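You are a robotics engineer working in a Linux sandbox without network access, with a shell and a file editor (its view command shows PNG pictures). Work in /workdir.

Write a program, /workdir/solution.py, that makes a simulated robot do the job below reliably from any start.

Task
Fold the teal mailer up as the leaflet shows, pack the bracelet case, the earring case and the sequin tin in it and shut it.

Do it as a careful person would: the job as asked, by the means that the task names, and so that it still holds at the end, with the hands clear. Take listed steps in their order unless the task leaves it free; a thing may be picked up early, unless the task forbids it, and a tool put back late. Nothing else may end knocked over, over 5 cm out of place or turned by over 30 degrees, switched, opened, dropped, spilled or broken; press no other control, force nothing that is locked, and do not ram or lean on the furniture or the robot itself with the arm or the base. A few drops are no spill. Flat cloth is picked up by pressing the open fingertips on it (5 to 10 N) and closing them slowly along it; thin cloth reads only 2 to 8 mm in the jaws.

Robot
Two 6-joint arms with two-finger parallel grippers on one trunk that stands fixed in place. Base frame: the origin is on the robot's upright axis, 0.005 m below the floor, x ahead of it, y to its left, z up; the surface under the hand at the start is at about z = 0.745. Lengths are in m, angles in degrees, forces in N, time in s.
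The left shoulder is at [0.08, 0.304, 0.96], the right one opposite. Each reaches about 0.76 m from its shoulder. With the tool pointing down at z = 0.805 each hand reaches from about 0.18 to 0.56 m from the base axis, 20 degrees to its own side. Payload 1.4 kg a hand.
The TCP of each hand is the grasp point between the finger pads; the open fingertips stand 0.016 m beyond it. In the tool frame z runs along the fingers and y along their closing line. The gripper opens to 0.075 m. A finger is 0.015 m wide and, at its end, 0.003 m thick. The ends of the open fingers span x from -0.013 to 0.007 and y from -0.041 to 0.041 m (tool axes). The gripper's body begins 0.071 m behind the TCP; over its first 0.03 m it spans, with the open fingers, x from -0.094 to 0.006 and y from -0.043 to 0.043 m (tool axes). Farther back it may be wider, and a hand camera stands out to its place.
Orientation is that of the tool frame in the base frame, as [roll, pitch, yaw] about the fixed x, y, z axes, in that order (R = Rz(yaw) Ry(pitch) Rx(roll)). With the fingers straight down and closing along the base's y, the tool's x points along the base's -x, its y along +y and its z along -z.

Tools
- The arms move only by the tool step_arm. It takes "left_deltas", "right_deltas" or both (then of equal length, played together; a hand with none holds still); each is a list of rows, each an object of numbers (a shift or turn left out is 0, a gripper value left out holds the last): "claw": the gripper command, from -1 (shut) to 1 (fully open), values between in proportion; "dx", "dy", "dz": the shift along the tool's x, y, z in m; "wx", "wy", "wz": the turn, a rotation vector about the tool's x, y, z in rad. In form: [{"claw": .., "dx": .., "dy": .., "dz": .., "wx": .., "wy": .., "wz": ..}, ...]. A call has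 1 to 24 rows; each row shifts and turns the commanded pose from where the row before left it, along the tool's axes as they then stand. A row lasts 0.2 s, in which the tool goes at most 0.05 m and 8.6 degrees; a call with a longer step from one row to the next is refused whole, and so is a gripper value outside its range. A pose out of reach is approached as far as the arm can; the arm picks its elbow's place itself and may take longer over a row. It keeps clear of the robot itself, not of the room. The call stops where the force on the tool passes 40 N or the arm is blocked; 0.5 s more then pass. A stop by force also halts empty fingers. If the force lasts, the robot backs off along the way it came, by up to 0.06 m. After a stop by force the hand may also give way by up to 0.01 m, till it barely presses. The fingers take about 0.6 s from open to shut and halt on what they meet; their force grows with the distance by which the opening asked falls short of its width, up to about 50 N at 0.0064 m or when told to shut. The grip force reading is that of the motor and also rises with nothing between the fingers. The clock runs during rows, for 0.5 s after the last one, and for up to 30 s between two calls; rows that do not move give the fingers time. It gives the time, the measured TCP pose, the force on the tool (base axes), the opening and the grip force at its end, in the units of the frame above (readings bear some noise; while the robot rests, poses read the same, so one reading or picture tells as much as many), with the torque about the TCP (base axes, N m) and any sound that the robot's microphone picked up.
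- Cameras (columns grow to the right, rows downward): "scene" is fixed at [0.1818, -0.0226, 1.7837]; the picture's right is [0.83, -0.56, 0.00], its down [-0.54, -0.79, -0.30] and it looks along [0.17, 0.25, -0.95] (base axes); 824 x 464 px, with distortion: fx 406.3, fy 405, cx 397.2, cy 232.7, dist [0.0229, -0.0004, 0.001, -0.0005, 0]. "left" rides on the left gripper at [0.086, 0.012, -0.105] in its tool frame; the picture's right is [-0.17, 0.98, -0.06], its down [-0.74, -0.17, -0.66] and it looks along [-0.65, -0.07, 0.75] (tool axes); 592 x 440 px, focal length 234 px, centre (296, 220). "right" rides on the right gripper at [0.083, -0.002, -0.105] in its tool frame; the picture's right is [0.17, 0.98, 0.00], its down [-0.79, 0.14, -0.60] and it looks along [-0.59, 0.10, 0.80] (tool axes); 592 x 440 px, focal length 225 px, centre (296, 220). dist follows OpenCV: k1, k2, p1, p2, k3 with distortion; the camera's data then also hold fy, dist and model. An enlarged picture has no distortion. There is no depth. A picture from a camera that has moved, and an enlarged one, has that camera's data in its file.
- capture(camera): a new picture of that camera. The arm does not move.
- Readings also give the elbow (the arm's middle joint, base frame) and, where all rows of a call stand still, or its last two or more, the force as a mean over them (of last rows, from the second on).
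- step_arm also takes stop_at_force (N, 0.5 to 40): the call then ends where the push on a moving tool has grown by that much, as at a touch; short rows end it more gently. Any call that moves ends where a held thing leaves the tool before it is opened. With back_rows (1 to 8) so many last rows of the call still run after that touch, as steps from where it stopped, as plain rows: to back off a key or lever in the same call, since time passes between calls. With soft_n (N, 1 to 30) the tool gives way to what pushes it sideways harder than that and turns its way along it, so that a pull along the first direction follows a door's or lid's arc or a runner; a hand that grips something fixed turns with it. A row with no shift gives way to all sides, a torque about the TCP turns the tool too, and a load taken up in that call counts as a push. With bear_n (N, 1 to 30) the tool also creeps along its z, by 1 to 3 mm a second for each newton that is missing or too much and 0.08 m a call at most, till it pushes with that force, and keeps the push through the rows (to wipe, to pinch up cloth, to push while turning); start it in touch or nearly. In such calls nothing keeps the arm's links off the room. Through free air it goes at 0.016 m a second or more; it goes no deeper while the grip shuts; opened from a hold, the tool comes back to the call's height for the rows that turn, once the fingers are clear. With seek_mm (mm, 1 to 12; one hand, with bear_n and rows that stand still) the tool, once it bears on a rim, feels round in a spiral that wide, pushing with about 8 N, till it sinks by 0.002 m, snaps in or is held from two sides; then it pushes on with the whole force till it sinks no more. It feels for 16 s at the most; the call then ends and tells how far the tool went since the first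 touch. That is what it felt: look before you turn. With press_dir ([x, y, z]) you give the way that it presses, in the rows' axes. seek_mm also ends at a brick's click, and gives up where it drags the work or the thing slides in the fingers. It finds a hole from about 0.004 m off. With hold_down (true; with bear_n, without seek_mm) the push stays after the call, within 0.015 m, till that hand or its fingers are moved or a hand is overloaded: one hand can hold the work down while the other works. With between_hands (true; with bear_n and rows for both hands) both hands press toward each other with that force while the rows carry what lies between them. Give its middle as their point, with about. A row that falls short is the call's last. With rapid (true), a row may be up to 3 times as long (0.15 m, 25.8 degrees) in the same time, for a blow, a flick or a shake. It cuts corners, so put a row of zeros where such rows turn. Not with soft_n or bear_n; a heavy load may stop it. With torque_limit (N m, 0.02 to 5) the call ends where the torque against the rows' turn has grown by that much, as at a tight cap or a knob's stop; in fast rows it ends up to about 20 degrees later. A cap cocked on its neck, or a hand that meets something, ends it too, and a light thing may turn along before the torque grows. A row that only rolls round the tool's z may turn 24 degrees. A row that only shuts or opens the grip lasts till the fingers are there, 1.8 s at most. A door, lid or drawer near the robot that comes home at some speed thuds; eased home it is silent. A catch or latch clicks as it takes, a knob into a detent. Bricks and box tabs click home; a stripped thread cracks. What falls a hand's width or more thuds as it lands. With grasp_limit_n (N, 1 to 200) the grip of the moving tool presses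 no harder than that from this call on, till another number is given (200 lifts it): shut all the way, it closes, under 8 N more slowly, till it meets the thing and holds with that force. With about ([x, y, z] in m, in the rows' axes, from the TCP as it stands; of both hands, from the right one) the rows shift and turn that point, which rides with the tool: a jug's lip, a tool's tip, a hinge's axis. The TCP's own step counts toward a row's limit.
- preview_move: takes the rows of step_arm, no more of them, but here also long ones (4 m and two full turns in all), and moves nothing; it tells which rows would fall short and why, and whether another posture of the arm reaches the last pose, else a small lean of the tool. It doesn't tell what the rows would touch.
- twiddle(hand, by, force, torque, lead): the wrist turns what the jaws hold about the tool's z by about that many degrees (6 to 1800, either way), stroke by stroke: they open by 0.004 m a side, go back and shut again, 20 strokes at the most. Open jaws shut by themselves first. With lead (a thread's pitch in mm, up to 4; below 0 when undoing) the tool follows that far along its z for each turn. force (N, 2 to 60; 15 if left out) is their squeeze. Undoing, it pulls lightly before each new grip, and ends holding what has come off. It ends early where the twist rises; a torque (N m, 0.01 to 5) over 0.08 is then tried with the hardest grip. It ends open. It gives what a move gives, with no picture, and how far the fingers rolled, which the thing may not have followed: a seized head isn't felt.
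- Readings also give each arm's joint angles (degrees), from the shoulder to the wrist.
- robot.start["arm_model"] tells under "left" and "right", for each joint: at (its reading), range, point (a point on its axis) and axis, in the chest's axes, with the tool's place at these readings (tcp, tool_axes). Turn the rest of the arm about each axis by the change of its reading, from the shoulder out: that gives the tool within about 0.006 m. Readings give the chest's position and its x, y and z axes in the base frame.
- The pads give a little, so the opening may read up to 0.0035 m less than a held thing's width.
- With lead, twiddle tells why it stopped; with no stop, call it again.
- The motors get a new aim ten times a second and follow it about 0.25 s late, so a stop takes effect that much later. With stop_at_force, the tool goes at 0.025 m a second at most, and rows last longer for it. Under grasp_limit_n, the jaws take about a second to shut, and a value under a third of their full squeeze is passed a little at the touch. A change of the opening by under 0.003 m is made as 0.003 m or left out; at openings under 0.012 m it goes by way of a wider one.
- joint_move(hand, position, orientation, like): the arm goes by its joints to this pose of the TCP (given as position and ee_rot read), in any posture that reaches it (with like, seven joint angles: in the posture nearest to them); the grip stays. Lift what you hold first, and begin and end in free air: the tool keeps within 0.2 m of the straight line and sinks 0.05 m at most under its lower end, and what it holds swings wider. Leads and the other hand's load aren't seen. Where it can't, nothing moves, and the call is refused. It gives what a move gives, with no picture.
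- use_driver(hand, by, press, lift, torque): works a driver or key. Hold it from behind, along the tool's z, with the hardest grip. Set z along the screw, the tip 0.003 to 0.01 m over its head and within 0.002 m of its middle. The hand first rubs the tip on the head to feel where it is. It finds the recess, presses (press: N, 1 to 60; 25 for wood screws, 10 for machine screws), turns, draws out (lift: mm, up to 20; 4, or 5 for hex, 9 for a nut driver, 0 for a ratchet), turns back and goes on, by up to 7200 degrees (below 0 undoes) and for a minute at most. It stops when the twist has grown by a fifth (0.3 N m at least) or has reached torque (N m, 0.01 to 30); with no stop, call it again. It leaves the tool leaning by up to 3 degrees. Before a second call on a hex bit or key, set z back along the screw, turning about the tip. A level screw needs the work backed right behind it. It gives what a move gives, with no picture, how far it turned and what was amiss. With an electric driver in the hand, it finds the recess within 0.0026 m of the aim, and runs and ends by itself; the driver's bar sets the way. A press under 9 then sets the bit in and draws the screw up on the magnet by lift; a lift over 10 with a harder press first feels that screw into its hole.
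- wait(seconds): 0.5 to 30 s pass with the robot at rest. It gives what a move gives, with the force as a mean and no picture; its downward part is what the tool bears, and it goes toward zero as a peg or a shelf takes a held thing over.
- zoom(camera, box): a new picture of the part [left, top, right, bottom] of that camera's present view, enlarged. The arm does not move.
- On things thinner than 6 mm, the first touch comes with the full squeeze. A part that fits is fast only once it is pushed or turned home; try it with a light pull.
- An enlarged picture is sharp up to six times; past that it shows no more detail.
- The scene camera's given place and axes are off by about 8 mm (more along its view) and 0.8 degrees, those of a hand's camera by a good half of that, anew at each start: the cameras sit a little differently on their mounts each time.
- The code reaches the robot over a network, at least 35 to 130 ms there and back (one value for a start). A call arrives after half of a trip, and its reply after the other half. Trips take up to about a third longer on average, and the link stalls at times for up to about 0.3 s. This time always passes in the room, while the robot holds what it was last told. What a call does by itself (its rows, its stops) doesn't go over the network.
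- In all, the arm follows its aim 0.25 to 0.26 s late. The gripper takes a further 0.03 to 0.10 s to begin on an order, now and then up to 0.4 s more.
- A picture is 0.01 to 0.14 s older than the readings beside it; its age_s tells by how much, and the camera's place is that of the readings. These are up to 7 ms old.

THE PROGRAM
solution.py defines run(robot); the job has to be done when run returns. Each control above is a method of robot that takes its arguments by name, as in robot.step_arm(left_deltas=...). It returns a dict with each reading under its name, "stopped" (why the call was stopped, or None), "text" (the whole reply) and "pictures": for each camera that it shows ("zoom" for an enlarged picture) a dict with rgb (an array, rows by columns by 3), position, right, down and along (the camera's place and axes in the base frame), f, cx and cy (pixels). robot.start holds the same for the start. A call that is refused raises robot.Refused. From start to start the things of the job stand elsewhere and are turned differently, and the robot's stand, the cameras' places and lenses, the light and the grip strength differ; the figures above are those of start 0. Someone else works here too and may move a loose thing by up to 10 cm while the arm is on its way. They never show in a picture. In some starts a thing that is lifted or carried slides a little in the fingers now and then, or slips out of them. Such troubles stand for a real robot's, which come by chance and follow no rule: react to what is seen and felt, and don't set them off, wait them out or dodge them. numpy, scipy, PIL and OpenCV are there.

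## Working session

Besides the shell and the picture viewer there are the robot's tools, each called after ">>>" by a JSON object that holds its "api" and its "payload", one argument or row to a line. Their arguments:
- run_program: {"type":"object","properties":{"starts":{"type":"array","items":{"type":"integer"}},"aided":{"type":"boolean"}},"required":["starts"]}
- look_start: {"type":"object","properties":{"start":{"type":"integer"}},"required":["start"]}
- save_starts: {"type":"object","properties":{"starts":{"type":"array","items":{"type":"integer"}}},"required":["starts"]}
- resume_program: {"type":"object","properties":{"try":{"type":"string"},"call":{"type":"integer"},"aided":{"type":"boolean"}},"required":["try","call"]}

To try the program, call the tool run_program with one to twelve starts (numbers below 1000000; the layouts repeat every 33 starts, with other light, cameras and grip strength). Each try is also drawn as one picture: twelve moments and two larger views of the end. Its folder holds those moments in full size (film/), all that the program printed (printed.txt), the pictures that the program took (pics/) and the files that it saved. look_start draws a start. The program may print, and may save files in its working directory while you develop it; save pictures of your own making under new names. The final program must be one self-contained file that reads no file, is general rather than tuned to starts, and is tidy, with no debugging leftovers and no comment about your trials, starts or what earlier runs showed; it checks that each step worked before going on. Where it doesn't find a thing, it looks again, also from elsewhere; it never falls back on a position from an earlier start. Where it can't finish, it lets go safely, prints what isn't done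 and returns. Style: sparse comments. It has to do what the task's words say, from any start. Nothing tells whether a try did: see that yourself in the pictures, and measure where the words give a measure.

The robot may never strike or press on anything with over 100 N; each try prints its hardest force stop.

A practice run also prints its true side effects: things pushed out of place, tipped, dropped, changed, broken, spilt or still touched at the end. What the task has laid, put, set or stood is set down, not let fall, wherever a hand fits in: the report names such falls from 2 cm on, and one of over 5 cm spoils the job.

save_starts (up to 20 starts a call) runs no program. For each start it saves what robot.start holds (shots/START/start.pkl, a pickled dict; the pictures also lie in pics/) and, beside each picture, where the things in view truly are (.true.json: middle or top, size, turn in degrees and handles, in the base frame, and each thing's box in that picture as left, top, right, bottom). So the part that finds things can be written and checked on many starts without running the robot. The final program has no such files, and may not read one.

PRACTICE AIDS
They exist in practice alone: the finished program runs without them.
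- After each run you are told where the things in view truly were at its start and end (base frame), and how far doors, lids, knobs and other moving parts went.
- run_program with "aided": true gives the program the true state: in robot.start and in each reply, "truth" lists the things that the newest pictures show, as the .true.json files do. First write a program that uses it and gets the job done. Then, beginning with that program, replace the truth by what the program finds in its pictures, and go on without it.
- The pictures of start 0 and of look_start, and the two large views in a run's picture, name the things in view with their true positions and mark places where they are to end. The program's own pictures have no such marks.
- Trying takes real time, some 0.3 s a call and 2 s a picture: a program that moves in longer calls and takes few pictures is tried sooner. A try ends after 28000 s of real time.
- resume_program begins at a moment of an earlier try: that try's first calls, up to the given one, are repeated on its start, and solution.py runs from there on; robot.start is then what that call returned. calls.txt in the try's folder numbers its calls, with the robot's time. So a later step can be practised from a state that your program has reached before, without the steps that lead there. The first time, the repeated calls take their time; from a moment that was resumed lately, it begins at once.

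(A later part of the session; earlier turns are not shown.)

```bash
cd /workdir && wc -l src/*.py && cat src/e_job.py
```

```text
  393 src/a_arm.py
  109 src/b_model.py
  303 src/c_sight.py
  352 src/d_plan.py
  618 src/e_job.py
 1775 total


# --------------------------------------------------------------------- job

SIDEWAYS = (380, 180, 5)
# Views of the blank for calibration: roll, lean ahead and aside, distance ahead, height.
OUTLOOKS = [(-80, -10, 0, 0, 100), (-30, -30, 20, 40, 130), (0, 0, 0, -20, 85), (30, -25, -20, 80, 120),
            (80, -15, 0, 0, 100)]
# Poses and openings in which a hand holds the left outer wall down.
HOLDS = [(frame(attitude(180, -28), (-135, -14, 2)), 70), (frame(attitude(0, -5, -3), (-148, 26, 2)), 50),
         (frame(attitude(180, -25), (-146, 31, 2)), 38)]
FRONT_HOLDS = [(-52, 180, -18), (-52, 180, -30)]
# Each thing's place in the mailer, and the hand's camera side, tilt to the front and range of leans there.
SLOTS = {
    "bracelet case": (-27, 27, 0, 20, (12, 20)),
    "earring case": (53, 20, 0, 20, (-5, 20)),
    "sequin tin": (-24, -18, 270, 0, (20, 22)),
}


class Job(Planner):
    def survey(self):
        """Find the blank, then use its known outline to learn how the arms and cameras truly stand."""
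        views = [self.scene_view(doubt=(10, 0.8))]
        rough = find_mailer(views[0], level(0, 0, 0, 745), self.angles, range(-180, 180, 4))
        if rough is None:
            raise Trouble("the mailer is not in sight")
        self.box = Fit(views, rough, self.angles, FLAT).box
        self.map_room(views)
        sightings = []
        for arm in (self.left, self.right):
            self.park(self.other(arm))
            aim = carry(self.box, [40 + 40 * arm.sign, 0, 0])
            for roll, ahead, aside, distance, height in OUTLOOKS:
                points = [(distance - short, 0, height) for short in range(0, 500, 20)]
                poses = frame(turn(Z, arm.bearing(aim)), aim) @ frame(attitude(180 + roll, ahead, aside), points)
                self.travel(arm, poses[np.argmax(np.minimum(arm.ease(poses), 3))], OPEN)
                fit = Fit([self.hand_view(arm, (10, 3))], self.box, self.angles, 1.5 * FLAT)
                if fit.matched > 60 and fit.share > 0.6:
                    sightings.append((arm, arm.q, invert(fit.box) @ fit.cameras[0]))
            views.append(self.scene_view(doubt=(10, 0.8)))
        self.calibrate(sightings)
        self.park(self.right)
        close = self.scene_view(carry(self.box, SKIN), (10, 0.8))
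        fit = Fit([close], self.box, self.angles, FLAT)
        change = self.box @ invert(fit.box) @ fit.cameras[0] @ invert(close.pose)
        self.scene_error = change @ self.scene_error
        for view in views:
            view.pose = change @ view.pose
        self.map_room(views + [self.scene_view()])
        self.surveyed = True

    def map_room(self, views):
        for name in THINGS:
            self.note_thing(name, views)
        self.room = Room(views, self.box, self.things)

    def calibrate(self, sightings):
        """Fit each joint's offset, each hand camera's seat and the blank's pose to the sightings."""
        if min(sum(arm is seer for seer, _, _ in sightings) for arm in self.arms.values()) < 3:
            raise Trouble("the hand cameras do not see the mailer well enough")
        box, eyes = self.box, {arm: arm.eye for arm in self.arms.values()}
        doubt = np.r_[25, 25, 12, 3, ([0.85] * 4 + [2.3] * 2 + [3] * 3 + [0.3] * 3) * 2]

        def misfit(state):
            self.box = box @ level(*state[:2], state[3], state[2])
            for (arm, eye), own in zip(eyes.items(), state[4:].reshape(2, 12)):
                arm.offset, arm.eye = own[:6].copy(), eye @ nudge(own[6:])
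            errors = [invert(arm.tip(q)) @ self.box @ camera @ invert(arm.eye) for arm, q, camera in sightings]
            return np.concatenate([np.r_[error[:3, 3] / 0.7, np.degrees(rotvec(error[:3, :3])) / 0.2]
                                   for error in errors] + [state / doubt])

        misfit(least_squares(misfit, 0 * doubt, x_scale=doubt, loss="soft_l1").x)

    def note_thing(self, name, views):
        error, pose = min((find_thing(view, name, self.box[2, 3] - HALF_CARD + BOARD) for view in views),
                          key=lambda found: found[0])
        if error < 4.5:
            self.things[name] = pose
        return error < 4.5

    def lift_flap(self, side, flap, places, roll, home=None):
        """Start a flat flap: press down inside its hinge and outside its edge, squeeze, and roll inward."""
        _, hinge, outward, outline = PANELS.get(flap) or PANELS["right " + flap]
        self.side = side
        before = self.angle(flap)
        width = (max(np.array(outline) @ outward[:2]) - hinge) * cos(before)
        inset = min(10, 72.5 - width)

        def pose(camera, along, height, lean, gap=width + inset):
            point = (hinge - inset) * outward + along * np.cross(Z, outward) + height * Z
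            return straddle(point, attitude(heading(outward) + camera, *(-lean * outward[:2])), gap, outward)

        def plan(arm, camera, along, roll):
            return {arm: [pose(camera, along, *key) for key in ((2, -2.5), (45, -2.5), (2, roll - 2))]}

        variants = [(short / 2, side, arm, camera, along, roll - short)
                    for arm, camera, along, short in product(self.arms.values(), (90, -90), places, (0, 7, 14))]
        arm, camera, along, roll = self.station(plan, variants, home or place_of(self.box))
        pose = partial(pose, camera, along)
        self.approach((arm, pose(45, -2.5, OPEN), OPEN))
        self.steer(self.path(arm).line(pose(9, -2.5, OPEN), 10), within=1, tries=4)
        self.play(self.path(arm).line(pose(2, -2.5, OPEN), 3).stay().stay(4, force=-26 * Z))
        path = self.path(arm).line(pose(2, 1.5), rows=8, gap=width)
        for lean in np.arange(7.5, roll, 7):
            path.line(pose(2, lean), 30)
        path.stay(2).line(pose(2, lean - 18), rows=3).line(pose(2, lean - 18, OPEN), rows=2, gap=OPEN, force=-8 * Z)
        with suppress(Slipped):
            self.play(path, grasp_limit_n=13)
        self.play(self.path(arm).line(pose(10, 0, OPEN), rows=5, gap=OPEN, relax=True).shift(z=55), grasp_limit_n=200)
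        self.expect(12, **{flap: max(before, 15)})
        self.look(arm)

    def on_wall(self, wall, u, angle, lean, tilt, reach):
        """A pose with the shut fingertips on the outside of the front or back wall."""
        way = PANELS[wall][2][1]
        outside = np.interp(angle, [100, 150], [4, 1.5]) + max(0, 10 * sin(67 - angle))
        point = self.spot(wall, u, way * (61.5 + np.interp(angle, [84, 110], [reach, 50])), outside, **{wall: angle})
        return frame(turn(X, -way * lean) @ attitude(0, tilt), point)

    def crease(self, arm, wall, pose, goal=156):
        """Press a wall far down over the floor, and let it rise slowly so that it stays upright."""
        way = PANELS[wall][2][1]
        for count in range(14):
            _, v, z = carry(invert(self.box), arm.tip()[:3, 3])
            angle, force = heading([way * v - 61.5, z]), 14 + min(0.6 * count, 4)
            if count and angle > goal - 2:
                break
            self.play(self.path(arm).line(pose(np.clip(angle + 3, 143, goal)), rows=5,
                                          force=-force * (0.15 * way * Y + Z)))
        path = self.path(arm).line(pose(148), rows=5, force=(0, -way, -3))
        for angle in (135, 120, 108, 98, 90, 83, 76, 68):
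            path.line(pose(angle), rows=3, relax=True)
        self.play(path.shift(0, 40 * way, 40))
        self.expect(8, **{wall: 88})
        self.expect(15, **{f"{side} {wall} ear": -25 for side in SIGN})

    def raise_back(self):
        """Lift the lid by its tuck flap, work the fingertips down under it, and push the back wall over."""
        hook = turn(X, -40) @ attitude(0, 15)
        hold = frame(turn(X, 48) @ attitude(0), (30, -40, 2))

        def under_tuck(wall):
            bend = min(wall, 11 + 0.43 * (wall - 11))
            lid, tuck = max(0.8 * bend, 11 + (0.8 * bend - 11) / 0.43), self.angle("tuck") + 0.27 * bend
            point = self.spot("tuck", 30, 283.5, 4 + max(0, 15 * sin(60 - wall - lid - tuck)),
                              back=wall, lid=lid, tuck=tuck)
            return frame(hook, np.maximum(point, [-np.inf, -np.inf, 3.5]))

        def pose(angle):
            return self.on_wall("back", 30, angle, np.interp(angle, [88, 140], [40, 28]), 12, 62)

        def plan(arm):
            return {arm: [moved(under_tuck(0), 0, 36, 40), *map(under_tuck, (0, 46)), *map(pose, (84, 156))],
                    self.other(arm): [hold, moved(hold, z=70)]}

        arm, = self.station(plan, [(0, side, arm) for side, arm in self.arms.items()], SIDEWAYS)
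        holder = self.other(arm)
        flat = self.angle("back") < 60
        first = moved(under_tuck(0), 0, 36, 40) if flat else moved(pose(self.angle("back")), y=35)
        self.approach((arm, first, NARROW), (holder, moved(hold, z=70), 8))
        self.press_on(holder, hold, 14)
        if flat:
            self.steer(self.path(arm).line(moved(under_tuck(0), 0, 33, 1), 10), within=1, tries=3)
            self.steer(self.path(arm).line(under_tuck(0), 5))
            self.follow(arm, map(under_tuck, (2, 4, 7, 10, 14, 19, 25, 32, 39, 46)), rows=1, step=12)
            self.follow(arm, [frame(hook, self.spot("lid", 30, v, 4, back=wall, lid=lid)) for v, wall, lid in
                              ((251, 52, 28), (221, 58, 24), (191, 64, 20), (161, 70, 16), (141, 76, 14))], step=10)
            self.steer(self.path(arm).stay())
        self.follow(arm, map(pose, np.linspace(84, 137, 7)))
        self.crease(arm, "back", pose)
        self.expect(10, lid=-8)
        self.lift_off(holder)
        self.look(holder, unsure=["back"])

    def raise_front(self):
        def pose(angle):
            return self.on_wall("front", -22, angle, np.interp(angle, [80, 140], [38, 30]), 5, 53)

        def plan(arm, hold, _):
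            return {arm: [moved(pose(30), 0, -25, 40), moved(pose(30), y=-15), pose(90), pose(156)],
                    self.other(arm): [hold, moved(hold, z=60)]}

        variants = [(0, side, arm, *hold) for side, arm, hold in product(SIGN, self.arms.values(), HOLDS[1:])]
        arm, hold, gap = self.station(plan, variants)
        holder = self.other(arm)
        self.approach((arm, moved(pose(self.angle("front")), 0, -25, 40), NARROW), (holder, moved(hold, z=60), gap))
        self.press_on(holder, hold, 22)
        begin = self.angle("front")
        self.steer(self.path(arm).line(moved(pose(begin), y=-15), 10), within=1, tries=3)
        self.follow(arm, map(pose, np.linspace(begin + 3, 137, int((137 - begin) / 9))))
        self.crease(arm, "front", pose)
        self.lift_off(holder, 50)
        self.look(arm, unsure=["front"])

    def fold_ear(self, side, end):
        """Turn an ear in, with the other hand holding the far outer wall down."""
        arm = self.arms[side]
        holder = self.other(arm)

        def entry(pose, skew):
            begin = self.angle(end + "_ear")
            return moved(pose(begin, 16), 50, 0, 80) if end == "back" else pose(begin, None, 60, skew)

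        def plan(hold, _, pose, skew):
            keys = [pose(angle) for angle in np.linspace(self.angle(end + "_ear") + skew, 160, 6)]
            return {arm: [entry(pose, skew), *keys], holder: [hold, moved(hold, z=60)]}

        variants = [(0, side, *hold, self.on_back_ear, 0) for hold in HOLDS[:2]]
        if end == "front":
            variants = [((skew + lean - 15) / 16, side, *hold, partial(self.on_front_ear, lean), skew)
                        for hold, lean, skew in product(HOLDS[:2], (15, 30), (0, 14, 28, 40))]
        hold, gap, pose, skew = self.station(plan, variants)
        self.approach((arm, entry(pose, skew), NARROW if end == "back" else 45), (holder, moved(hold, z=60), gap))
        self.press_on(holder, hold, 22)
        self.push_back_ear(arm) if end == "back" else self.turn_front_ear(arm, pose, skew)
        self.expect(12, **{end + "_ear": 84})
        self.lift_off(holder, 50)
        self.look(arm, unsure=[end + "_ear"])

    def on_back_ear(self, angle, outside=0):
        marks = [0, 30, 55, 78, 95, 115, 160]
        stance = [np.interp(angle, marks, values) for values in (
            [-90, -92, -95, -75, -40, -18, -5], [40, 40, 36, 27, 25, 25, 25], [-8, -16, -28, -36, -32, -25, -24])]
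        wall = np.interp(angle, [0, 40], [self.angle("back"), 83])
        return frame(attitude(*stance), self.spot("back_ear", 140.3, 75.5, 6 + outside, back_ear=angle, back=wall))

    def push_back_ear(self, arm):
        pose, begin = self.on_back_ear, self.angle("back_ear")
        self.steer(self.path(arm).line(pose(begin, 16), 12))
        self.follow(arm, map(pose, [*np.linspace(begin + 5, 158, int((158 - begin) / 15)), 158]))
        path = self.path(arm)
        for angle in (140, 125, 110, 98, 88, 78, 65):
            path.line(pose(angle), rows=2, relax=True)
        self.play(path.shift(40, -30, 80))

    def on_front_ear(self, lean, angle, wall=84, above=0, skew=0):
        wall = wall or self.angle("front")
        return frame(turn(X, 90 - wall) @ turn(Z, angle + skew) @ attitude(180, -lean),
                     self.spot("front_ear", 133.3, -96.5 - above, front_ear=angle, front=wall))

    def turn_front_ear(self, arm, pose, skew):
        begin = self.angle("front_ear")
        self.steer(self.path(arm).line(pose(begin, None, 35, skew)))
        self.steer(self.path(arm).line(pose(begin, None, 0, skew), 10))
        self.play(self.path(arm).stay(gap=16).line(pose(begin + skew, None), rows=4, gap=0).stay(2), grasp_limit_n=15)
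        for angles in np.split(np.linspace(begin + skew, 160, 19)[1:], 3):
            path = self.path(arm)
            for angle in angles:
                path.line(pose(angle))
            self.steer(path, tries=1)
        path = self.path(arm)
        for angle in np.linspace(160, 90, 14):
            path.line(pose(angle, 85), relax=True)
        self.play(path.stay(3, gap=30))
        self.play(self.path(arm).line(pose(90, 85, 55)), grasp_limit_n=200)

    def on_inner(self, outer, inner, slope, reach, outside=0):
        """The pose in which the jaws hold the inner wall by its faces."""
        return frame(turn(Y, 90 - slope) @ self.stance,
                     self.spot("inner", 168 + reach, -14, outside, outer=outer, top=0, inner=inner))

    def over_top(self, yaw, outer, top, inner, outside=0):
        """A pose with the fingers' sloping edges lying level over the side wall."""
        return frame(turn(Z, yaw) @ attitude(180, 46),
                     self.spot("inner", 181, -5, outside + 5, outer=outer, top=top, inner=inner))

    def astride(self, outer, bend, lean):
        """The pose and opening with one finger on the outer wall and one on the inner wall."""
        top = np.interp(bend, [80, 150, 165, 180], [45, 85, 85, 62])
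        point = self.spot("inner", 212, -18, 1.5, outer=90, top=top, inner=bend - top)
< truncated lines 279-333 >
...:
            slope = np.interp(outer, [8, 40, 97], [50, 75, 104])
            self.follow(arm, [self.on_inner(outer, slope - outer, slope, reach)])
        path = self.path(arm)
        for outer in (85, 70, 55, 45):
            path.line(self.on_inner(outer, 15, outer + 15, reach), relax=True)
        self.play(path.stay(2, gap=28), grasp_limit_n=200)
        self.expect(10, outer=43, inner=15)
        self.look(arm)

    def crease_top(self, arm):
        """Clamp the inner wall together with the narrow top, so that only the top's outer crease can bend."""
        begin = self.angle("outer"), 10
        self.steer(self.path(arm).line(self.on_top(*begin, 12), 8), within=2)
        self.steer(self.path(arm).line(self.on_top(*begin), 4), within=1, tries=3)
        self.play(self.path(arm).jaws(0))
        self.follow(arm, [self.on_top(*angles) for angles in np.linspace(begin, (10, 106), 7)[1:]])
        path = self.path(arm)
        for angles in np.linspace((10, 106), (50, 55), 5)[1:]:
            path.line(self.on_top(*angles), rows=2, relax=True)
        self.play(path.stay(2, gap=24).line(self.on_top(50, 55, 90)).shift(40))
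        self.expect(10, outer=45, top=55, inner=10)

    def on_side(self, lean, height):
        return frame(turn(Y, -lean) @ self.stance, (95.5, -18, height))

    def lock_side(self, arm, holder):
        pose, gap = self.astride(self.angle("outer") - 6, 95, 7)
        self.travel(arm, placed(self.axes, backed(pose, 50)), gap + 6)
        self.look(arm)
        begin = self.angle("outer")
        pose, gap = self.astride(begin - 6, 95, 7)
        self.steer(self.path(arm).line(backed(pose, 20)))
        self.play(self.path(arm).line(pose, 7))
        for outer in np.linspace(begin + 8, 90, 4):
            pose, gap = self.astride(outer, 90, np.interp(outer, [begin, 90], [9, 18]))
            self.follow(arm, [pose], gap=gap)
        self.clicked = False
        path = self.path(arm)
        for bend in (105, 120, 135, 150, 160, 170, 180):
            pose, gap = self.astride(90, bend, np.interp(bend, [90, 150, 180], [18, -6, 0]))
            path.line(pose, rows=2, gap=gap - 2, force=-3 * sin(bend) * Z)
        self.play(path.stay(3, gap=0), grasp_limit_n=35)
        path = self.path(holder).unload().stay(3, gap=max(holder.gap, 35))
        self.play(path.shift(z=105 - path.pose[2, 3]))
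        self.expect(12, outer=90, top=76, inner=103)
        self.park(holder)
        if not self.clicked:
            self.play(self.path(arm).stay(2, gap=15, relax=True).line(self.on_side(0, 48), rows=4).stay(2))
            self.play(self.path(arm).jaws(0))
        for lean in (6, 12, 18, 24):
            if not self.clicked:
                self.play(self.path(arm).line(self.on_side(lean, 47), rows=4, force=-12 * Z).stay(2))
        self.play(self.path(arm).unload().stay(4, gap=40).line(moved(self.on_side(0, 95), x=-4)), grasp_limit_n=200)
        self.doubt[:3] = 12, 12, 5
        if self.clicked:
            self.locked.add(self.side)
            self.fix(front=89.5, back=89.5, front_ear=89.6, back_ear=89.6, outer=89.7, top=77, inner=102.3)
        else:
            self.expect(10, outer=52, top=48, inner=68)
        self.look(arm, unsure=[] if self.clicked else ["outer", "inner"])

    def grasps(self, name):
        """Poses in which a hand could grip the thing where it lies, with their leans and costs."""
        period = THINGS[name][2]
        yaws, leans = (values.ravel() for values in np.meshgrid(range(0, 360, period), range(-40, 31, 5)))
        poses = self.things[name] @ frame(turn(Z, yaws) @ turn(Y, leans) @ attitude(0), 4.5 * Z)
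        return poses, leans

    def pack(self, name):
        arm, self.side = self.right, "right"
        width = THINGS[name][1]
        u, v, camera, tilt, span = SLOTS[name]

        def slot(lean):
            return frame(turn(X, tilt) @ turn(Z, camera) @ attitude(0, lean), (u, v, 5 + width / 2 * sin(tilt)))

        def plan():
            return {arm: [moved(slot(lean), z=height) for lean in span for height in (0, 85)]}

        def grasp():
            poses, leans = self.grasps(name)
            ease = np.minimum(arm.ease(poses), arm.ease(moved(poses, z=70)))
            best = np.argmin(lack(ease, 5) + (leans - np.clip(leans, *span)) ** 2 / 10 + abs(leans - span[1]) / 50)
            return poses[best], np.clip(leans[best], *span)

        self.station(plan, [(0, "right")])
        self.park(self.other(arm))
        self.travel(arm, moved(grasp()[0], z=70), width + 22)
        if not self.note_thing(name, [self.hand_view(arm)]):
            raise Trouble(f"the {name} is not in sight")
        pose, lean = grasp()
        self.steer(Path(arm).line(moved(pose, z=25), 12), within=1.5, tries=3)
        self.play(Path(arm).line(pose, 5))
        self.play(Path(arm).jaws(0).stay(2), grasp_limit_n=12)
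        if abs(self.opening(arm) - width) > 5:
            raise Trouble(f"the {name} is not in the jaws")
        self.play(Path(arm).shift(z=70, step=12))
        self.travel(arm, placed(self.axes, moved(slot(lean), z=85)), bulk=25)
        self.look(arm)
        self.steer(self.path(arm).line(moved(slot(lean), z=70)), within=1.5)
        self.steer(self.path(arm).line(moved(slot(lean), z=20), 10), within=1.5)
        self.play(self.path(arm).line(slot(lean), 4).stay(2))
        self.play(self.path(arm).jaws(width + 8))
        self.play(self.path(arm).back(14, step=5).shift(z=75, step=12))
        self.packed.add(name)
        self.look(arm)

    def astride_tuck(self, tuck, lid, lean, u=45, reach=44, outside=0, slack=0):
        """The pose and opening with one finger on the tuck flap and one behind the lid."""
        point = self.spot("tuck", u, 243.9 + reach, 1.5 + outside, tuck=tuck, lid=lid)
        hinge = self.spot("lid", u, 243.9, HALF_CARD, lid=lid) - point
        _, jaws, up = turn(X, lean).T
        normal = turn(X, self.angle("back") + lid) @ Z
        gap = max(hinge @ jaws, hinge @ normal / (jaws @ normal) if hinge @ up > 0 else 0)
        gap = np.clip(gap + slack, 0, OPEN)
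        return straddle(point, turn(X, lean) @ attitude(0), gap, Y), gap

    def fold_tuck(self):
        """Tip the tuck flap forward in the throat of the open jaws, then pinch it onto the lid."""
        def throat(angle, above=0, ahead=0):
            begin = min(self.angle("tuck"), 50)
            lid, lean = np.interp(angle, [begin, 70], [self.angle("lid"), -10]), np.interp(angle, [begin, 60], [8, 21])
            point = self.spot("tuck", 45, 300, tuck=angle, lid=lid) - (2 + ahead) * Y
            return backed(straddle(point, turn(X, lean) @ attitude(0), OPEN, Y), above - 87)

        def pinch(angle, outside=0):
            lid = np.interp(angle, [min(self.angle("tuck"), 100), 120], [self.angle("lid"), 8])
            return self.astride_tuck(angle, lid, 8, outside=outside, slack=np.interp(angle, [105, 130], [14, 0]))

        def plan(arm):
            over = throat(20, 38, 25)
            return {arm: [moved(over, x=150), over, throat(115), throat(50, 97), pinch(56, 18)[0], pinch(178)[0]]}

        arm, = self.station(plan, [(0, side, arm) for side, arm in self.arms.items()])
        if self.angle("tuck") < 50:
            self.approach((arm, moved(throat(self.angle("tuck"), 38, 25), x=150), OPEN))
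            begin = self.angle("tuck")
            self.steer(self.path(arm).line(throat(begin, 38, 25)).line(throat(begin, 10, 3), 10))
            path = self.path(arm)
            for angle in np.linspace(begin + 20, 118, 7):
                path.line(throat(angle), rows=4, force=(0, 0.5, -4))
            for angle in np.linspace(118, 50, 8)[1:]:
                path.line(throat(angle), rows=2, relax=True)
            self.play(path.line(throat(50, 97)))
            self.expect(12, tuck=52)
            self.look(arm)
        else:
            self.approach((arm, backed(pinch(self.angle("tuck"), 18)[0], 25), OPEN))
        begin = self.angle("tuck")
        pose, gap = pinch(begin, 18)
        self.steer(self.path(arm).line(pose, gap=gap))
        path = self.path(arm)
        for angle in np.linspace(begin, 178, 13)[1:]:
            pose, gap = pinch(angle)
            path.line(pose, rows=3, gap=gap, force=-3 * sin(angle) * Z)
        path.stay(10, gap=0)
        for angle in np.linspace(178, 85, 12)[1:]:
            pose, gap = pinch(angle)
            path.line(pose, rows=2, gap=gap, relax=True)
        self.play(path.shift(z=25), grasp_limit_n=30)
        self.expect(10, tuck=95, lid=0)
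        self.look(arm, unsure=["tuck"])

    def fold_wing(self, side, goal=178):
        """Bring a wing round from behind and pinch it onto the lid, while the other hand holds the front wall."""
        arm, way = self.arms[side], (-52, 180, -18)
        holder = self.other(arm)

        def pinch(angle, outside=0):
            begin = min(self.angle("wing"), 25)
            outside += np.interp(angle, [0, 90, 160], [9, 5.5, 2.7])
            reach = np.interp(angle, [50, 80, 110, 150], [48, 40, 38, 42])
            lid = np.interp(angle, [begin, begin + 20, 50, 80, 110, 130], [self.angle("lid"), 6, 6, 0, 0, 5])
            point = self.spot("wing", 87.3 + reach, 179.5, outside, wing=angle, lid=lid)
            gap = max(NARROW, reach * sin(angle) - outside * cos(angle) + HALF_CARD
                      + np.interp(angle, [30, 80, 105, 135], [0, 12, 12, 0]))
            stance = turn(X, np.interp(angle, [20, 70], [22, 5])) @ attitude(180, np.interp(angle, [20, 70], [35, 42]))
            return straddle(point, stance, gap, Y), gap

        def plan():
            first = pinch(self.angle("wing"), 14)[0]
            return {arm: [moved(first, 30, -50), first, *(pinch(angle)[0] for angle in (70, 110, goal))],
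                    holder: [self.on_front(*way), self.over_front(*way)]}

        self.station(plan, [(0, side)])
        pose, gap = pinch(self.angle("wing"), 14)
        self.approach((arm, moved(pose, 40, -50), gap), (holder, self.over_front(*way), 30))
        self.take_front(holder, *way)
        self.play(self.path(holder).stay(3, force=-16 * Z))
        begin = self.angle("wing")
        pose, gap = pinch(begin, 14)
        self.steer(self.path(arm).line(moved(pose, x=25), gap=gap).line(pose, 12))
        for angles in np.split(np.linspace(begin, goal, 17)[1:], 8):
            path = self.path(arm)
            for angle in angles:
                pose, gap = pinch(angle)
                path.line(pose, gap=gap, force=-1.5 * (sin(angle) * X + max(0, cos(angle)) * Y))
            self.steer(path, tries=1, grasp_limit_n=30)
        path = self.path(arm).stay(5, gap=0)
        for angle in np.linspace(goal, 70, 12)[1:]:
            pose, gap = pinch(angle)
            path.line(pose, rows=2, gap=gap, relax=True)
        self.play(path.shift(50).shift(0, -60, 20))
        self.leave_front(holder, *way)
        self.expect(10, wing=90, lid=0)
        self.look(arm, unsure=["wing"])

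    def shut(self):
        """Swing the lid down with the tuck flap pinched in, let the flap out behind the front wall, and press."""
        def pinch(lid, tuck=120, outside=0, slack=0):
            return self.astride_tuck(tuck, lid, max(8, lid + tuck / 2 - 95), 20, 30, outside, slack)

        def plan(arm):
            first = pinch(self.angle("lid"), self.angle("tuck"), 15, 12)[0]
            return {arm: [backed(first, 20), *(pinch(lid)[0] for lid in (5, 40, 73)), frame(attitude(0), (20, -60, 64))]}

        arm, = self.station(plan, [(0, side, arm) for side, arm in self.arms.items()])
        pose, gap = pinch(self.angle("lid"), self.angle("tuck"), 15, 12)
        self.approach((arm, backed(pose, 20), gap))
        begin = self.angle("lid")
        pose, gap = pinch(begin, self.angle("tuck"), 15, 12)
        self.steer(self.path(arm).line(pose, gap=gap))
        pose, gap = pinch(begin + 5, 110)
        path = self.path(arm).line(pose, rows=5, gap=gap, force=-4 * Z)
        for lid in np.linspace(begin + 5, 73, 13)[1:]:
            pose, gap = pinch(lid)
            path.line(pose, rows=3, gap=gap, force=-3 * Z)
        self.play(path)
        rear = pose[:3, 3] + turn(X, 38) @ Y * gap / 2

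        def on_lid(lid, lean, gap):
            point = self.spot("lid", 20, 124.5 + length(rear[1:] - [61.5, 63]), HALF_CARD, lid=lid)
            return straddle(point, turn(X, lean) @ attitude(0), gap, -Y)

        path = self.path(arm)
        for lid, lean, gap in np.linspace((73, 38, gap), (76, 0, 56), 7)[1:]:
            path.line(on_lid(lid, lean, gap), rows=2, gap=gap)
        self.play(path)
        self.play(self.path(arm).line(on_lid(90, 0, 56), rows=8).stay(12, force=-18 * Z).stay(2))
        self.lift_off(arm)
        self.expect(10, lid=89, tuck=92)
        self.look(arm, unsure=["lid"])

    def steps(self):
        """Each step's name, its work, and the test that it is done."""
        def past(name, angle):
            return lambda: self.angles[name] >= angle

        yield "find the mailer", self.survey, lambda: self.surveyed
        yield "start the front wall", partial(self.lift_flap, "right", "front", (-35, 35), 52), past("front", 20)
        for side in SIGN:
            yield f"start the {side} wall", partial(self.lift_flap, side, "inner", (0,), 52), past(side + " inner", 14)
        yield "start the tuck flap", partial(self.lift_flap, "right", "tuck", (-25, 25), 38, SIDEWAYS), past("tuck", 14)
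        yield "raise the back wall", self.raise_back, past("back", 80)
        yield "raise the front wall", self.raise_front, past("front", 80)
        for side, end in product(("right", "left"), ("back", "front")):
            yield f"turn the {side} {end} ear in", partial(self.fold_ear, side, end), past(f"{side} {end} ear", 70)
        for side in ("right", "left"):
            yield f"lock the {side} wall", partial(self.fold_side, side), partial(self.locked.__contains__, side)
        for name in THINGS:
            yield f"pack the {name}", partial(self.pack, name), partial(self.packed.__contains__, name)
        yield "fold the tuck flap", self.fold_tuck, past("tuck", 85)
        for side in ("right", "left"):
            yield f"fold the {side} wing", partial(self.fold_wing, side), past(side + " wing", 80)
        yield "shut the lid", self.shut, past("lid", 85)

    def __init__(self, robot):
        super().__init__(robot)
        self.surveyed, self.locked, self.packed = False, set(), set()
        self.settle(self.left)
        self.settle(self.right)

    def recover(self):
        pass

    def attempt(self, name, work, done):
        for _ in range(3):
            try:
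                work()
            except Trouble as trouble:
                print(f"Trying to {name}: {trouble}.")
                self.recover()
            if done():
                return True
        return False


def run(robot):
    job = Job(robot)
    for name, work, done in job.steps():
        if not job.attempt(name, work, done):
            return
```

```bash
cd /workdir && cat src/d_plan.py
```

```text
# ---------------------------------------------------------------- watching

FLAT = np.r_[15, 15, 3, np.full(len(HINGES), 0.01)]
DRIFT = np.r_[8, 8, 3, np.full(len(HINGES), 4.0)]


class Watcher(Body):
    """What the robot knows of the mailer, the things and the room.

    Work on one side of the mailer is described in axes in which that side is the right one.
    """

    def __init__(self, robot):
        super().__init__(robot)
        self.scene = robot.start["pictures"]["scene"]
        self.greys = {name: grey_of(picture) for name, picture in robot.start["pictures"].items()}
        self.scene_error = np.eye(4)
        self.box = self.room = None
        self.angles, self.doubt, self.drift = dict.fromkeys(HINGES, 0.0), FLAT.copy(), DRIFT.copy()
        self.things, self.side = {}, "right"

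    @property
    def mirror(self):
        return np.diag([SIGN[self.side], 1.0, 1, 1])

    @property
    def axes(self):
        return self.box @ self.mirror

    def part(self, name):
        return name if name in PANELS else f"{self.side} {name.replace('_', ' ')}"

    def angle(self, name):
        return self.angles[self.part(name)]

    def spot(self, name, u, v, outside=0.0, **angles):
        """Where a point of the blank, so far off its outer face, gets to with these hinge angles."""
        poses = fold(self.angles | {self.part(hinge): angle for hinge, angle in angles.items()})
        return carry(self.mirror @ poses[NAMES.index(self.part(name))] @ self.mirror, [u, v, -outside])

    def expect(self, doubt, **angles):
        for name, angle in angles.items():
            self.angles[self.part(name)] = angle
            self.doubt[3 + HINGES.index(self.part(name))] = doubt

    def fix(self, **angles):
        """Note creases that can no longer move."""
        self.expect(0.1, **angles)
        self.drift[[3 + HINGES.index(self.part(name)) for name in angles]] = 0.1

    def robot_balls(self, margin):
        return np.vstack([MOUNTS] + [np.c_[arm.balls(arm.q, self.opening(arm)), RADII + margin]
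                                     for arm in self.arms.values()])

    def hand_view(self, arm, doubt=(0.5, 0.15)):
        picture = self.robot.capture(camera=arm.name)["pictures"][arm.name]
        return View(picture, arm.tip() @ arm.eye, doubt, self.greys[arm.name], self.robot_balls(2))

    def scene_view(self, points=None, doubt=(2, 0.15)):
        """A picture from the scene camera, enlarged round the points if any are given."""
        if points is None:
            picture = self.robot.capture(camera="scene")["pictures"]["scene"]
        else:
            pixels = project(self.scene, carry(invert(self.scene_error @ camera_pose(self.scene)), points))
            size = np.array(self.scene["rgb"].shape[1::-1])
            box = np.r_[np.clip(pixels.min(0) - 25, 0, size - 80), np.clip(pixels.max(0) + 25, 80, size)]
            picture = self.robot.zoom(camera="scene", box=box.astype(int).tolist())["pictures"]["zoom"]
        return View(picture, self.scene_error @ camera_pose(picture), doubt, self.greys["scene"],
                    self.robot_balls(4 + doubt[0]))

    def look(self, *arms, unsure=()):
        """Find the mailer's pose and folds anew, trusting the first hand's camera the most.

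        For hinges that may stand at any angle, the hands first get out of the scene camera's way.
        """
        views = [self.hand_view(arm, doubt) for arm, doubt in zip(arms, [(0.5, 0.15), (1.5, 0.4)])]
        if unsure:
            self.stand_clear(*arms)
        views.append(self.scene_view(carry(self.box, skin(self.angles))))
        fit = self.explain(views, unsure, 40)
        if fit.share < 0.3:
            raise Trouble("the mailer is not where it was")
        self.box, self.angles, self.doubt = fit.box, fit.angles, fit.doubt
        return fit

    def explain(self, views, unsure, span):
        doubt = np.hypot(self.doubt, self.drift)
        best = Fit(views, self.box, self.angles, doubt)
        rough = find_mailer(views[-1], self.box, self.angles, place_of(self.box)[2] + np.arange(-span, span + 1, 5))
        if rough is not None and np.any(apart(rough, best.box) > [8, 5]):
            best = max(best, Fit(views, rough, self.angles, doubt), key=lambda fit: fit.score)
        for hinge in map(self.part, unsure):
            doubt[3 + HINGES.index(hinge)] = 10
            others = [angle for angle in range(-15, 111, 25) if abs(angle - best.angles[hinge]) > 10]
            rivals = [Fit(views, best.box, best.angles | {hinge: angle}, doubt) for angle in others]
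            best = max(best, *rivals, key=lambda fit: fit.score - abs(fit.angles[hinge] - self.angles[hinge]) / 10)
        return best


# ---------------------------------------------------------------- planning

HOME = (410, 110, -90)
HAND = slice(2 * len(FINGER) + len(PALM))
LINKS = slice(HAND.stop, None)
LEGS = np.linspace(0, 1, 11)
HAUL = 4


def lack(room, wanted):
    return np.maximum(wanted - room, 0) ** 2


def clearance(tree, points, radii=0):
    return np.minimum(tree.query(points, distance_upper_bound=100)[0], 100) - radii


def spacing(balls, others):
    """The free room round each ball of one arm up to the other arm."""
    return (length(balls[..., None, :] - others[..., None, :, :]) - RADII).min(-1) - RADII


class Planner(Watcher):
    """Free ways for the arms, and places for the mailer at which they can work on it."""

    def __init__(self, robot):
        super().__init__(robot)
        self.chance = np.random.default_rng(0)

    def path(self, arm):
        return Path(arm, self.axes)

    def right_limit(self):
        """How far to the right a hand is known to have room."""
        return min([-300] + [pose[1, 3] - 130 for pose in self.things.values()])

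    def hazard(self, arm, postures, card, bulk):
        other = self.other(arm)
        balls = arm.balls(postures, max(arm.gap, 40))
        radii = RADII + bulk * (RADII == RADII[0])
        room = np.min([clearance(card, balls, radii), clearance(self.room.obstacles, balls, radii),
                       balls[..., 2] - radii - self.box[2, 3], balls[..., 1] - radii - self.right_limit() + 100,
                       spacing(balls, other.balls(other.goal, other.gap))], 0)
        return lack(room, 32).max(-1) + 10 * lack(arm.ease(arm.tip(postures)), 3)

    def travel(self, arm, pose, gap=None, bulk=0):
        """Take the hand to a pose in the base frame, round whatever is in the way."""
        end = arm.solve(pose)
        card = cKDTree(carry(self.box, skin(self.angles)))
        route = np.linspace(arm.goal, end, 4)
        lifted = [[arm.goal, *(arm.inverse(moved(stop, z=lift)) for stop in (arm.tip(arm.goal), pose)), end]
                  for lift in (40, 80, 130)]
        routes = np.array([route, *lifted])
        for spread in (25, 20, 15, 10, 6, 4, 0):
            routes[:, 1:3] = np.clip(routes[:, 1:3], *arm.limits.T)
            postures = np.linspace(routes[:, :-1], routes[:, 1:], 7, axis=2).reshape(len(routes), -1, 6)
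            steps = length(np.diff(arm.balls(postures, OPEN), axis=1)).max(-1)
            hazard = self.hazard(arm, postures, card, bulk)
            route = routes[np.argmin((steps * (20 + hazard[:, 1:] + hazard[:, :-1])).sum(1))]
            if hazard[0].max() <= hazard[0, [0, -1]].max() + 1 and spread == 25:
                break
            scatter = self.chance.normal(size=(40, 4, 6)) * self.chance.random((40, 4, 1)) * [[0], [1], [1], [0]]
            routes = np.array([route, *(route + spread * scatter)])
        self.play(Path(arm).swing(route[1]).swing(route[2], gap).swing(end))

    def park(self, arm):
        point = np.array([290, 560 if arm is self.left else max(self.right_limit(), -450), self.box[2, 3] + 235])
        pose = frame(attitude(arm.bearing(point) + 180), point)
        if apart(arm.tip(arm.goal), pose)[0] > 20:
            self.travel(arm, pose)

    def stand_clear(self, *first):
        for arm in dict.fromkeys([*first, self.left, self.right]):
            self.park(arm)

    def crowding(self, boxes):
        """What speaks against the mailer lying at these poses."""
        close = lack(clearance(self.room.obstacles, carry(boxes, skin(self.angles)[::2])), 20).sum(-1) / 25
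        return close + lack(self.room.depth(carry(boxes, OUTLINES[0])), 5).max(-1) / 60

    def strain(self, plan, boxes):
        """How near to its limits a plan takes the arms, with the mailer at these poses."""
        eases = [arm.ease(boxes[..., None, :, :] @ poses).min(-1) for arm, poses in plan.items()]
        return sum(lack(ease, 5) / 2 + lack(ease, 18) / 120 for ease in eases)

    def risk(self, plan, boxes):
        """How near a plan takes the arms to the table's edge, the room, the mailer and each other."""
        card, total, bodies = cKDTree(skin(self.angles)), 0, []
        for arm, poses in plan.items():
            tips = boxes[:, None] @ poses
            balls = arm.balls(arm.inverse(tips), 40)
            links = (balls[:, :, LINKS] - boxes[:, None, None, :3, 3]) @ boxes[:, None, :3, :3]
            total += (lack(self.room.depth(tips[..., :3, 3]), 55) * (poses[:, 2, 3] < 3)).max(1) / 15
            total += lack(clearance(self.room.obstacles, balls, RADII), 15).max((1, 2)) / 8
            total += lack(clearance(card, links, RADII[LINKS]), 6).max((1, 2)) / 12
            bodies.append(balls)
        if len(bodies) == 2:
            worker, holder = bodies[0], bodies[1][:, :1]
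            total += lack(np.minimum(spacing(worker, holder), spacing(holder, worker))[..., LINKS], 15).max((1, 2)) / 12
        return total

    def grips(self):
        """The ways to take hold of the mailer, each with its plan and cost."""
        if self.angles["front"] < 14:
            ways = product(self.arms.values(), (-130, 0, 130), range(0, 360, 45))
            return [(partial(self.drag, arm, pose), {arm: np.array([pose, backed(pose, 50)])}, 2)
                    for arm, u, camera in ways for pose in [frame(attitude(camera), (u, 0, 2))]]
        ways = product(self.arms.values(), (-45, -25, 25, 45), (0, 180), (0, -12, 12, -24, 24))
        return [(partial(self.tow, arm, way), {arm: self.front_keys(*way)},
                 abs(way[2]) / 12) for arm, *way in ways]

    def haulage(self, goal):
        """The cheapest way to bring the mailer to a place: its cost and its stages."""
        begin, grips = place_of(self.box), self.grips()
        straight = begin + np.outer(LEGS, np.r_[goal[:2] - begin[:2], wrap(goal[2] - begin[2])])
        bows = np.vstack([np.zeros(3), 35 * COMPASS[::3], 80 * COMPASS[::3]])
        routes = straight + sin(180 * LEGS)[:, None] * bows[:, None]
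        boxes = level(*np.moveaxis(routes, -1, 0), self.box[2, 3])
        crowding = self.crowding(boxes)
        cost = np.maximum(np.diff(crowding), 0).sum(1) + length(bows) / 40
        strain = np.array([extra + self.strain(plan, boxes) for _, plan, extra in grips])
        choices = []
        for stages in ([slice(None)], [slice(6), slice(5, None)]):
            worst = [strain[..., stage].max(-1) for stage in stages]
            total = cost + sum(HAUL + part.min(0) for part in worst)
            best = total.argmin()
            choices.append((total[best], [partial(grips[part[:, best].argmin()][0], boxes[best, stage])
                                          for part, stage in zip(worst, stages)]))
        return min(choices, key=lambda choice: choice[0])

    def rate(self, plan, variants, places, home):
        """The best pairs of a place and a variant: cost, place, side and arguments."""
        boxes = level(*places.T, self.box[2, 3])
        away = (length(places[:, :2] - home[:2]) / 200) ** 2 + (wrap(places[:, 2] - home[2]) / 40) ** 2
        cost = away + self.crowding(boxes)
        fair = np.argsort(cost)[:1500]
        choices = []
        for extra, self.side, *arguments in variants:
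            poses = {arm: placed(self.mirror, np.array(keys)) for arm, keys in plan(*arguments).items()}
            total = extra + cost[fair] + self.strain(poses, boxes[fair])
            few = np.argsort(total)[:80]
            total = total[few] + self.risk(poses, boxes[fair[few]])
            choices += [(value, place, self.side, arguments) for value, place in zip(total, places[fair[few]])]
        return sorted(choices, key=lambda choice: choice[0])

    def station(self, plan, variants, home=HOME):
        """Choose among the variants of a step, first moving the mailer where that helps.

        A variant is its cost, its side and the plan's arguments. The plan gives each arm's key poses.
        """
        for moves_left in (3, 2, 1, 0):
            here = place_of(self.box)
            staying, _, side, arguments = self.rate(plan, variants, here[None], home)[0]
            best, stages = staying - 2, []
            if moves_left and best > HAUL + 1:
                places = self.chance.normal(home, (50, 100, 35), (5000, 3))
                places[::2] = self.chance.uniform((280, -100, home[2] - 100), (540, 440, home[2] + 100), (2500, 3))
                if self.angles["front"] < 14:
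                    places[:, 2] = here[2]
                for value, place, *_ in self.rate(plan, variants, places, home)[:36:3]:
                    extra, way = self.haulage(place) if value + HAUL < best else (np.inf, [])
                    if value + extra < best:
                        best, stages = value + extra, way
            self.side = "right" if stages else side
            self.report(staying, best, stages, arguments)
            if not stages:
                return arguments
            for stage in stages:
                stage()

    def report(self, *_):
        pass

    def approach(self, *aims):
        """Bring each hand to its pose and opening, and see that the mailer still lies as it did."""
        arms = [arm for arm, _, _ in aims]
        self.park(self.other(arms[0]))
        for arm, pose, gap in aims:
            self.travel(arm, placed(self.axes, pose), gap)
        before = self.box
        self.look(*arms)
        if np.any(apart(before, self.box) > [15, 8]):
            raise Trouble("the mailer has moved")

    def follow(self, arm, poses, **options):
        for pose in poses:
            self.steer(self.path(arm).line(pose, **{"rows": 2} | options), tries=1)

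    def press_on(self, arm, pose, force):
        self.play(self.path(arm).line(moved(pose, z=8), 10).line(pose, 3).stay().stay(4, force=-force * Z))

    def lift_off(self, arm, height=80):
        self.play(self.path(arm).unload().back(12, rows=2).shift(z=height))

    def drag(self, arm, pose, boxes, force=11):
        """Slide the flat blank under the open fingertips."""
        self.approach((arm, moved(pose, z=50), OPEN))
        self.press_on(arm, pose, force)
        path = Path(arm)
        for before, after in zip(boxes, boxes[1:]):
            path.line(after @ pose, 12, force=force * (0.6 * unit((after - before)[:3, 3]) - Z))
        self.steer(path)
        self.play(Path(arm).line(arm.tip(), rows=3, force=-force * Z).shift(z=3, rows=3, relax=True).shift(z=60))
        self.box = boxes[-1]
        self.doubt[:3] = 15, 15, 8
        self.look(arm)

    def on_front(self, u, camera, lean, angle=None):
        """The pose in which the jaws hold the front wall by its faces."""
        slope, reach = (62, 41) if self.angles["front"] < 62 else (90, 37)
        point = turn(X, -(angle or slope)) @ [u, -reach, 0] - 61.5 * Y
        return frame(turn(X, 90 - slope) @ attitude(camera, lean), point)

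    def over_front(self, *way):
        return backed(self.on_front(*way, self.angles["front"]), 50)

    def front_keys(self, *way):
        return np.array([self.on_front(*way), self.on_front(*way, self.angles["front"]), self.over_front(*way)])

    def around_front(self, *way):
        """The pose from which the jaws close on the front wall, and the room that it takes up between them."""
        wall = self.angles["front"]
        slope = 62 if wall < 62 else 90
        slack = 22 * sin(slope - wall)
        return moved(self.on_front(*way, wall), 0, -sin(slope) * slack / 2, 1.5 - cos(slope) * slack / 2), slack

    def take_front(self, arm, *way):
        around, slack = self.around_front(*way)
        self.steer(self.path(arm).line(backed(around, 34), 12), within=1.5)
        self.play(self.path(arm).line(around, 7))
        self.steer(self.path(arm).stay(gap=slack + 3).line(self.on_front(*way), rows=5, gap=0).stay(2),
                   grasp_limit_n=30)

    def leave_front(self, arm, *way):
        path = self.path(arm).unload(2).line(self.around_front(*way)[0], rows=4, gap=32)
        self.play(path.stay().back(50), grasp_limit_n=200)

    def tow(self, arm, way, boxes):
        """Slide the mailer by its front wall."""
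        self.approach((arm, self.over_front(*way), 32))
        self.take_front(arm, *way)
        held, path = moved(self.on_front(*way), z=1), Path(arm)
        for before, after in zip(boxes, boxes[1:]):
            path.line(after @ held, 12, rows=1 + int(apart(before, after)[1] / 4))
        try:
            self.steer(path)
        finally:
            self.box = level(*place_of(arm.tip() @ invert(held)), self.box[2, 3])
            self.doubt[:3] = 12, 12, 6
        self.leave_front(arm, *way)
        self.look(arm)
```

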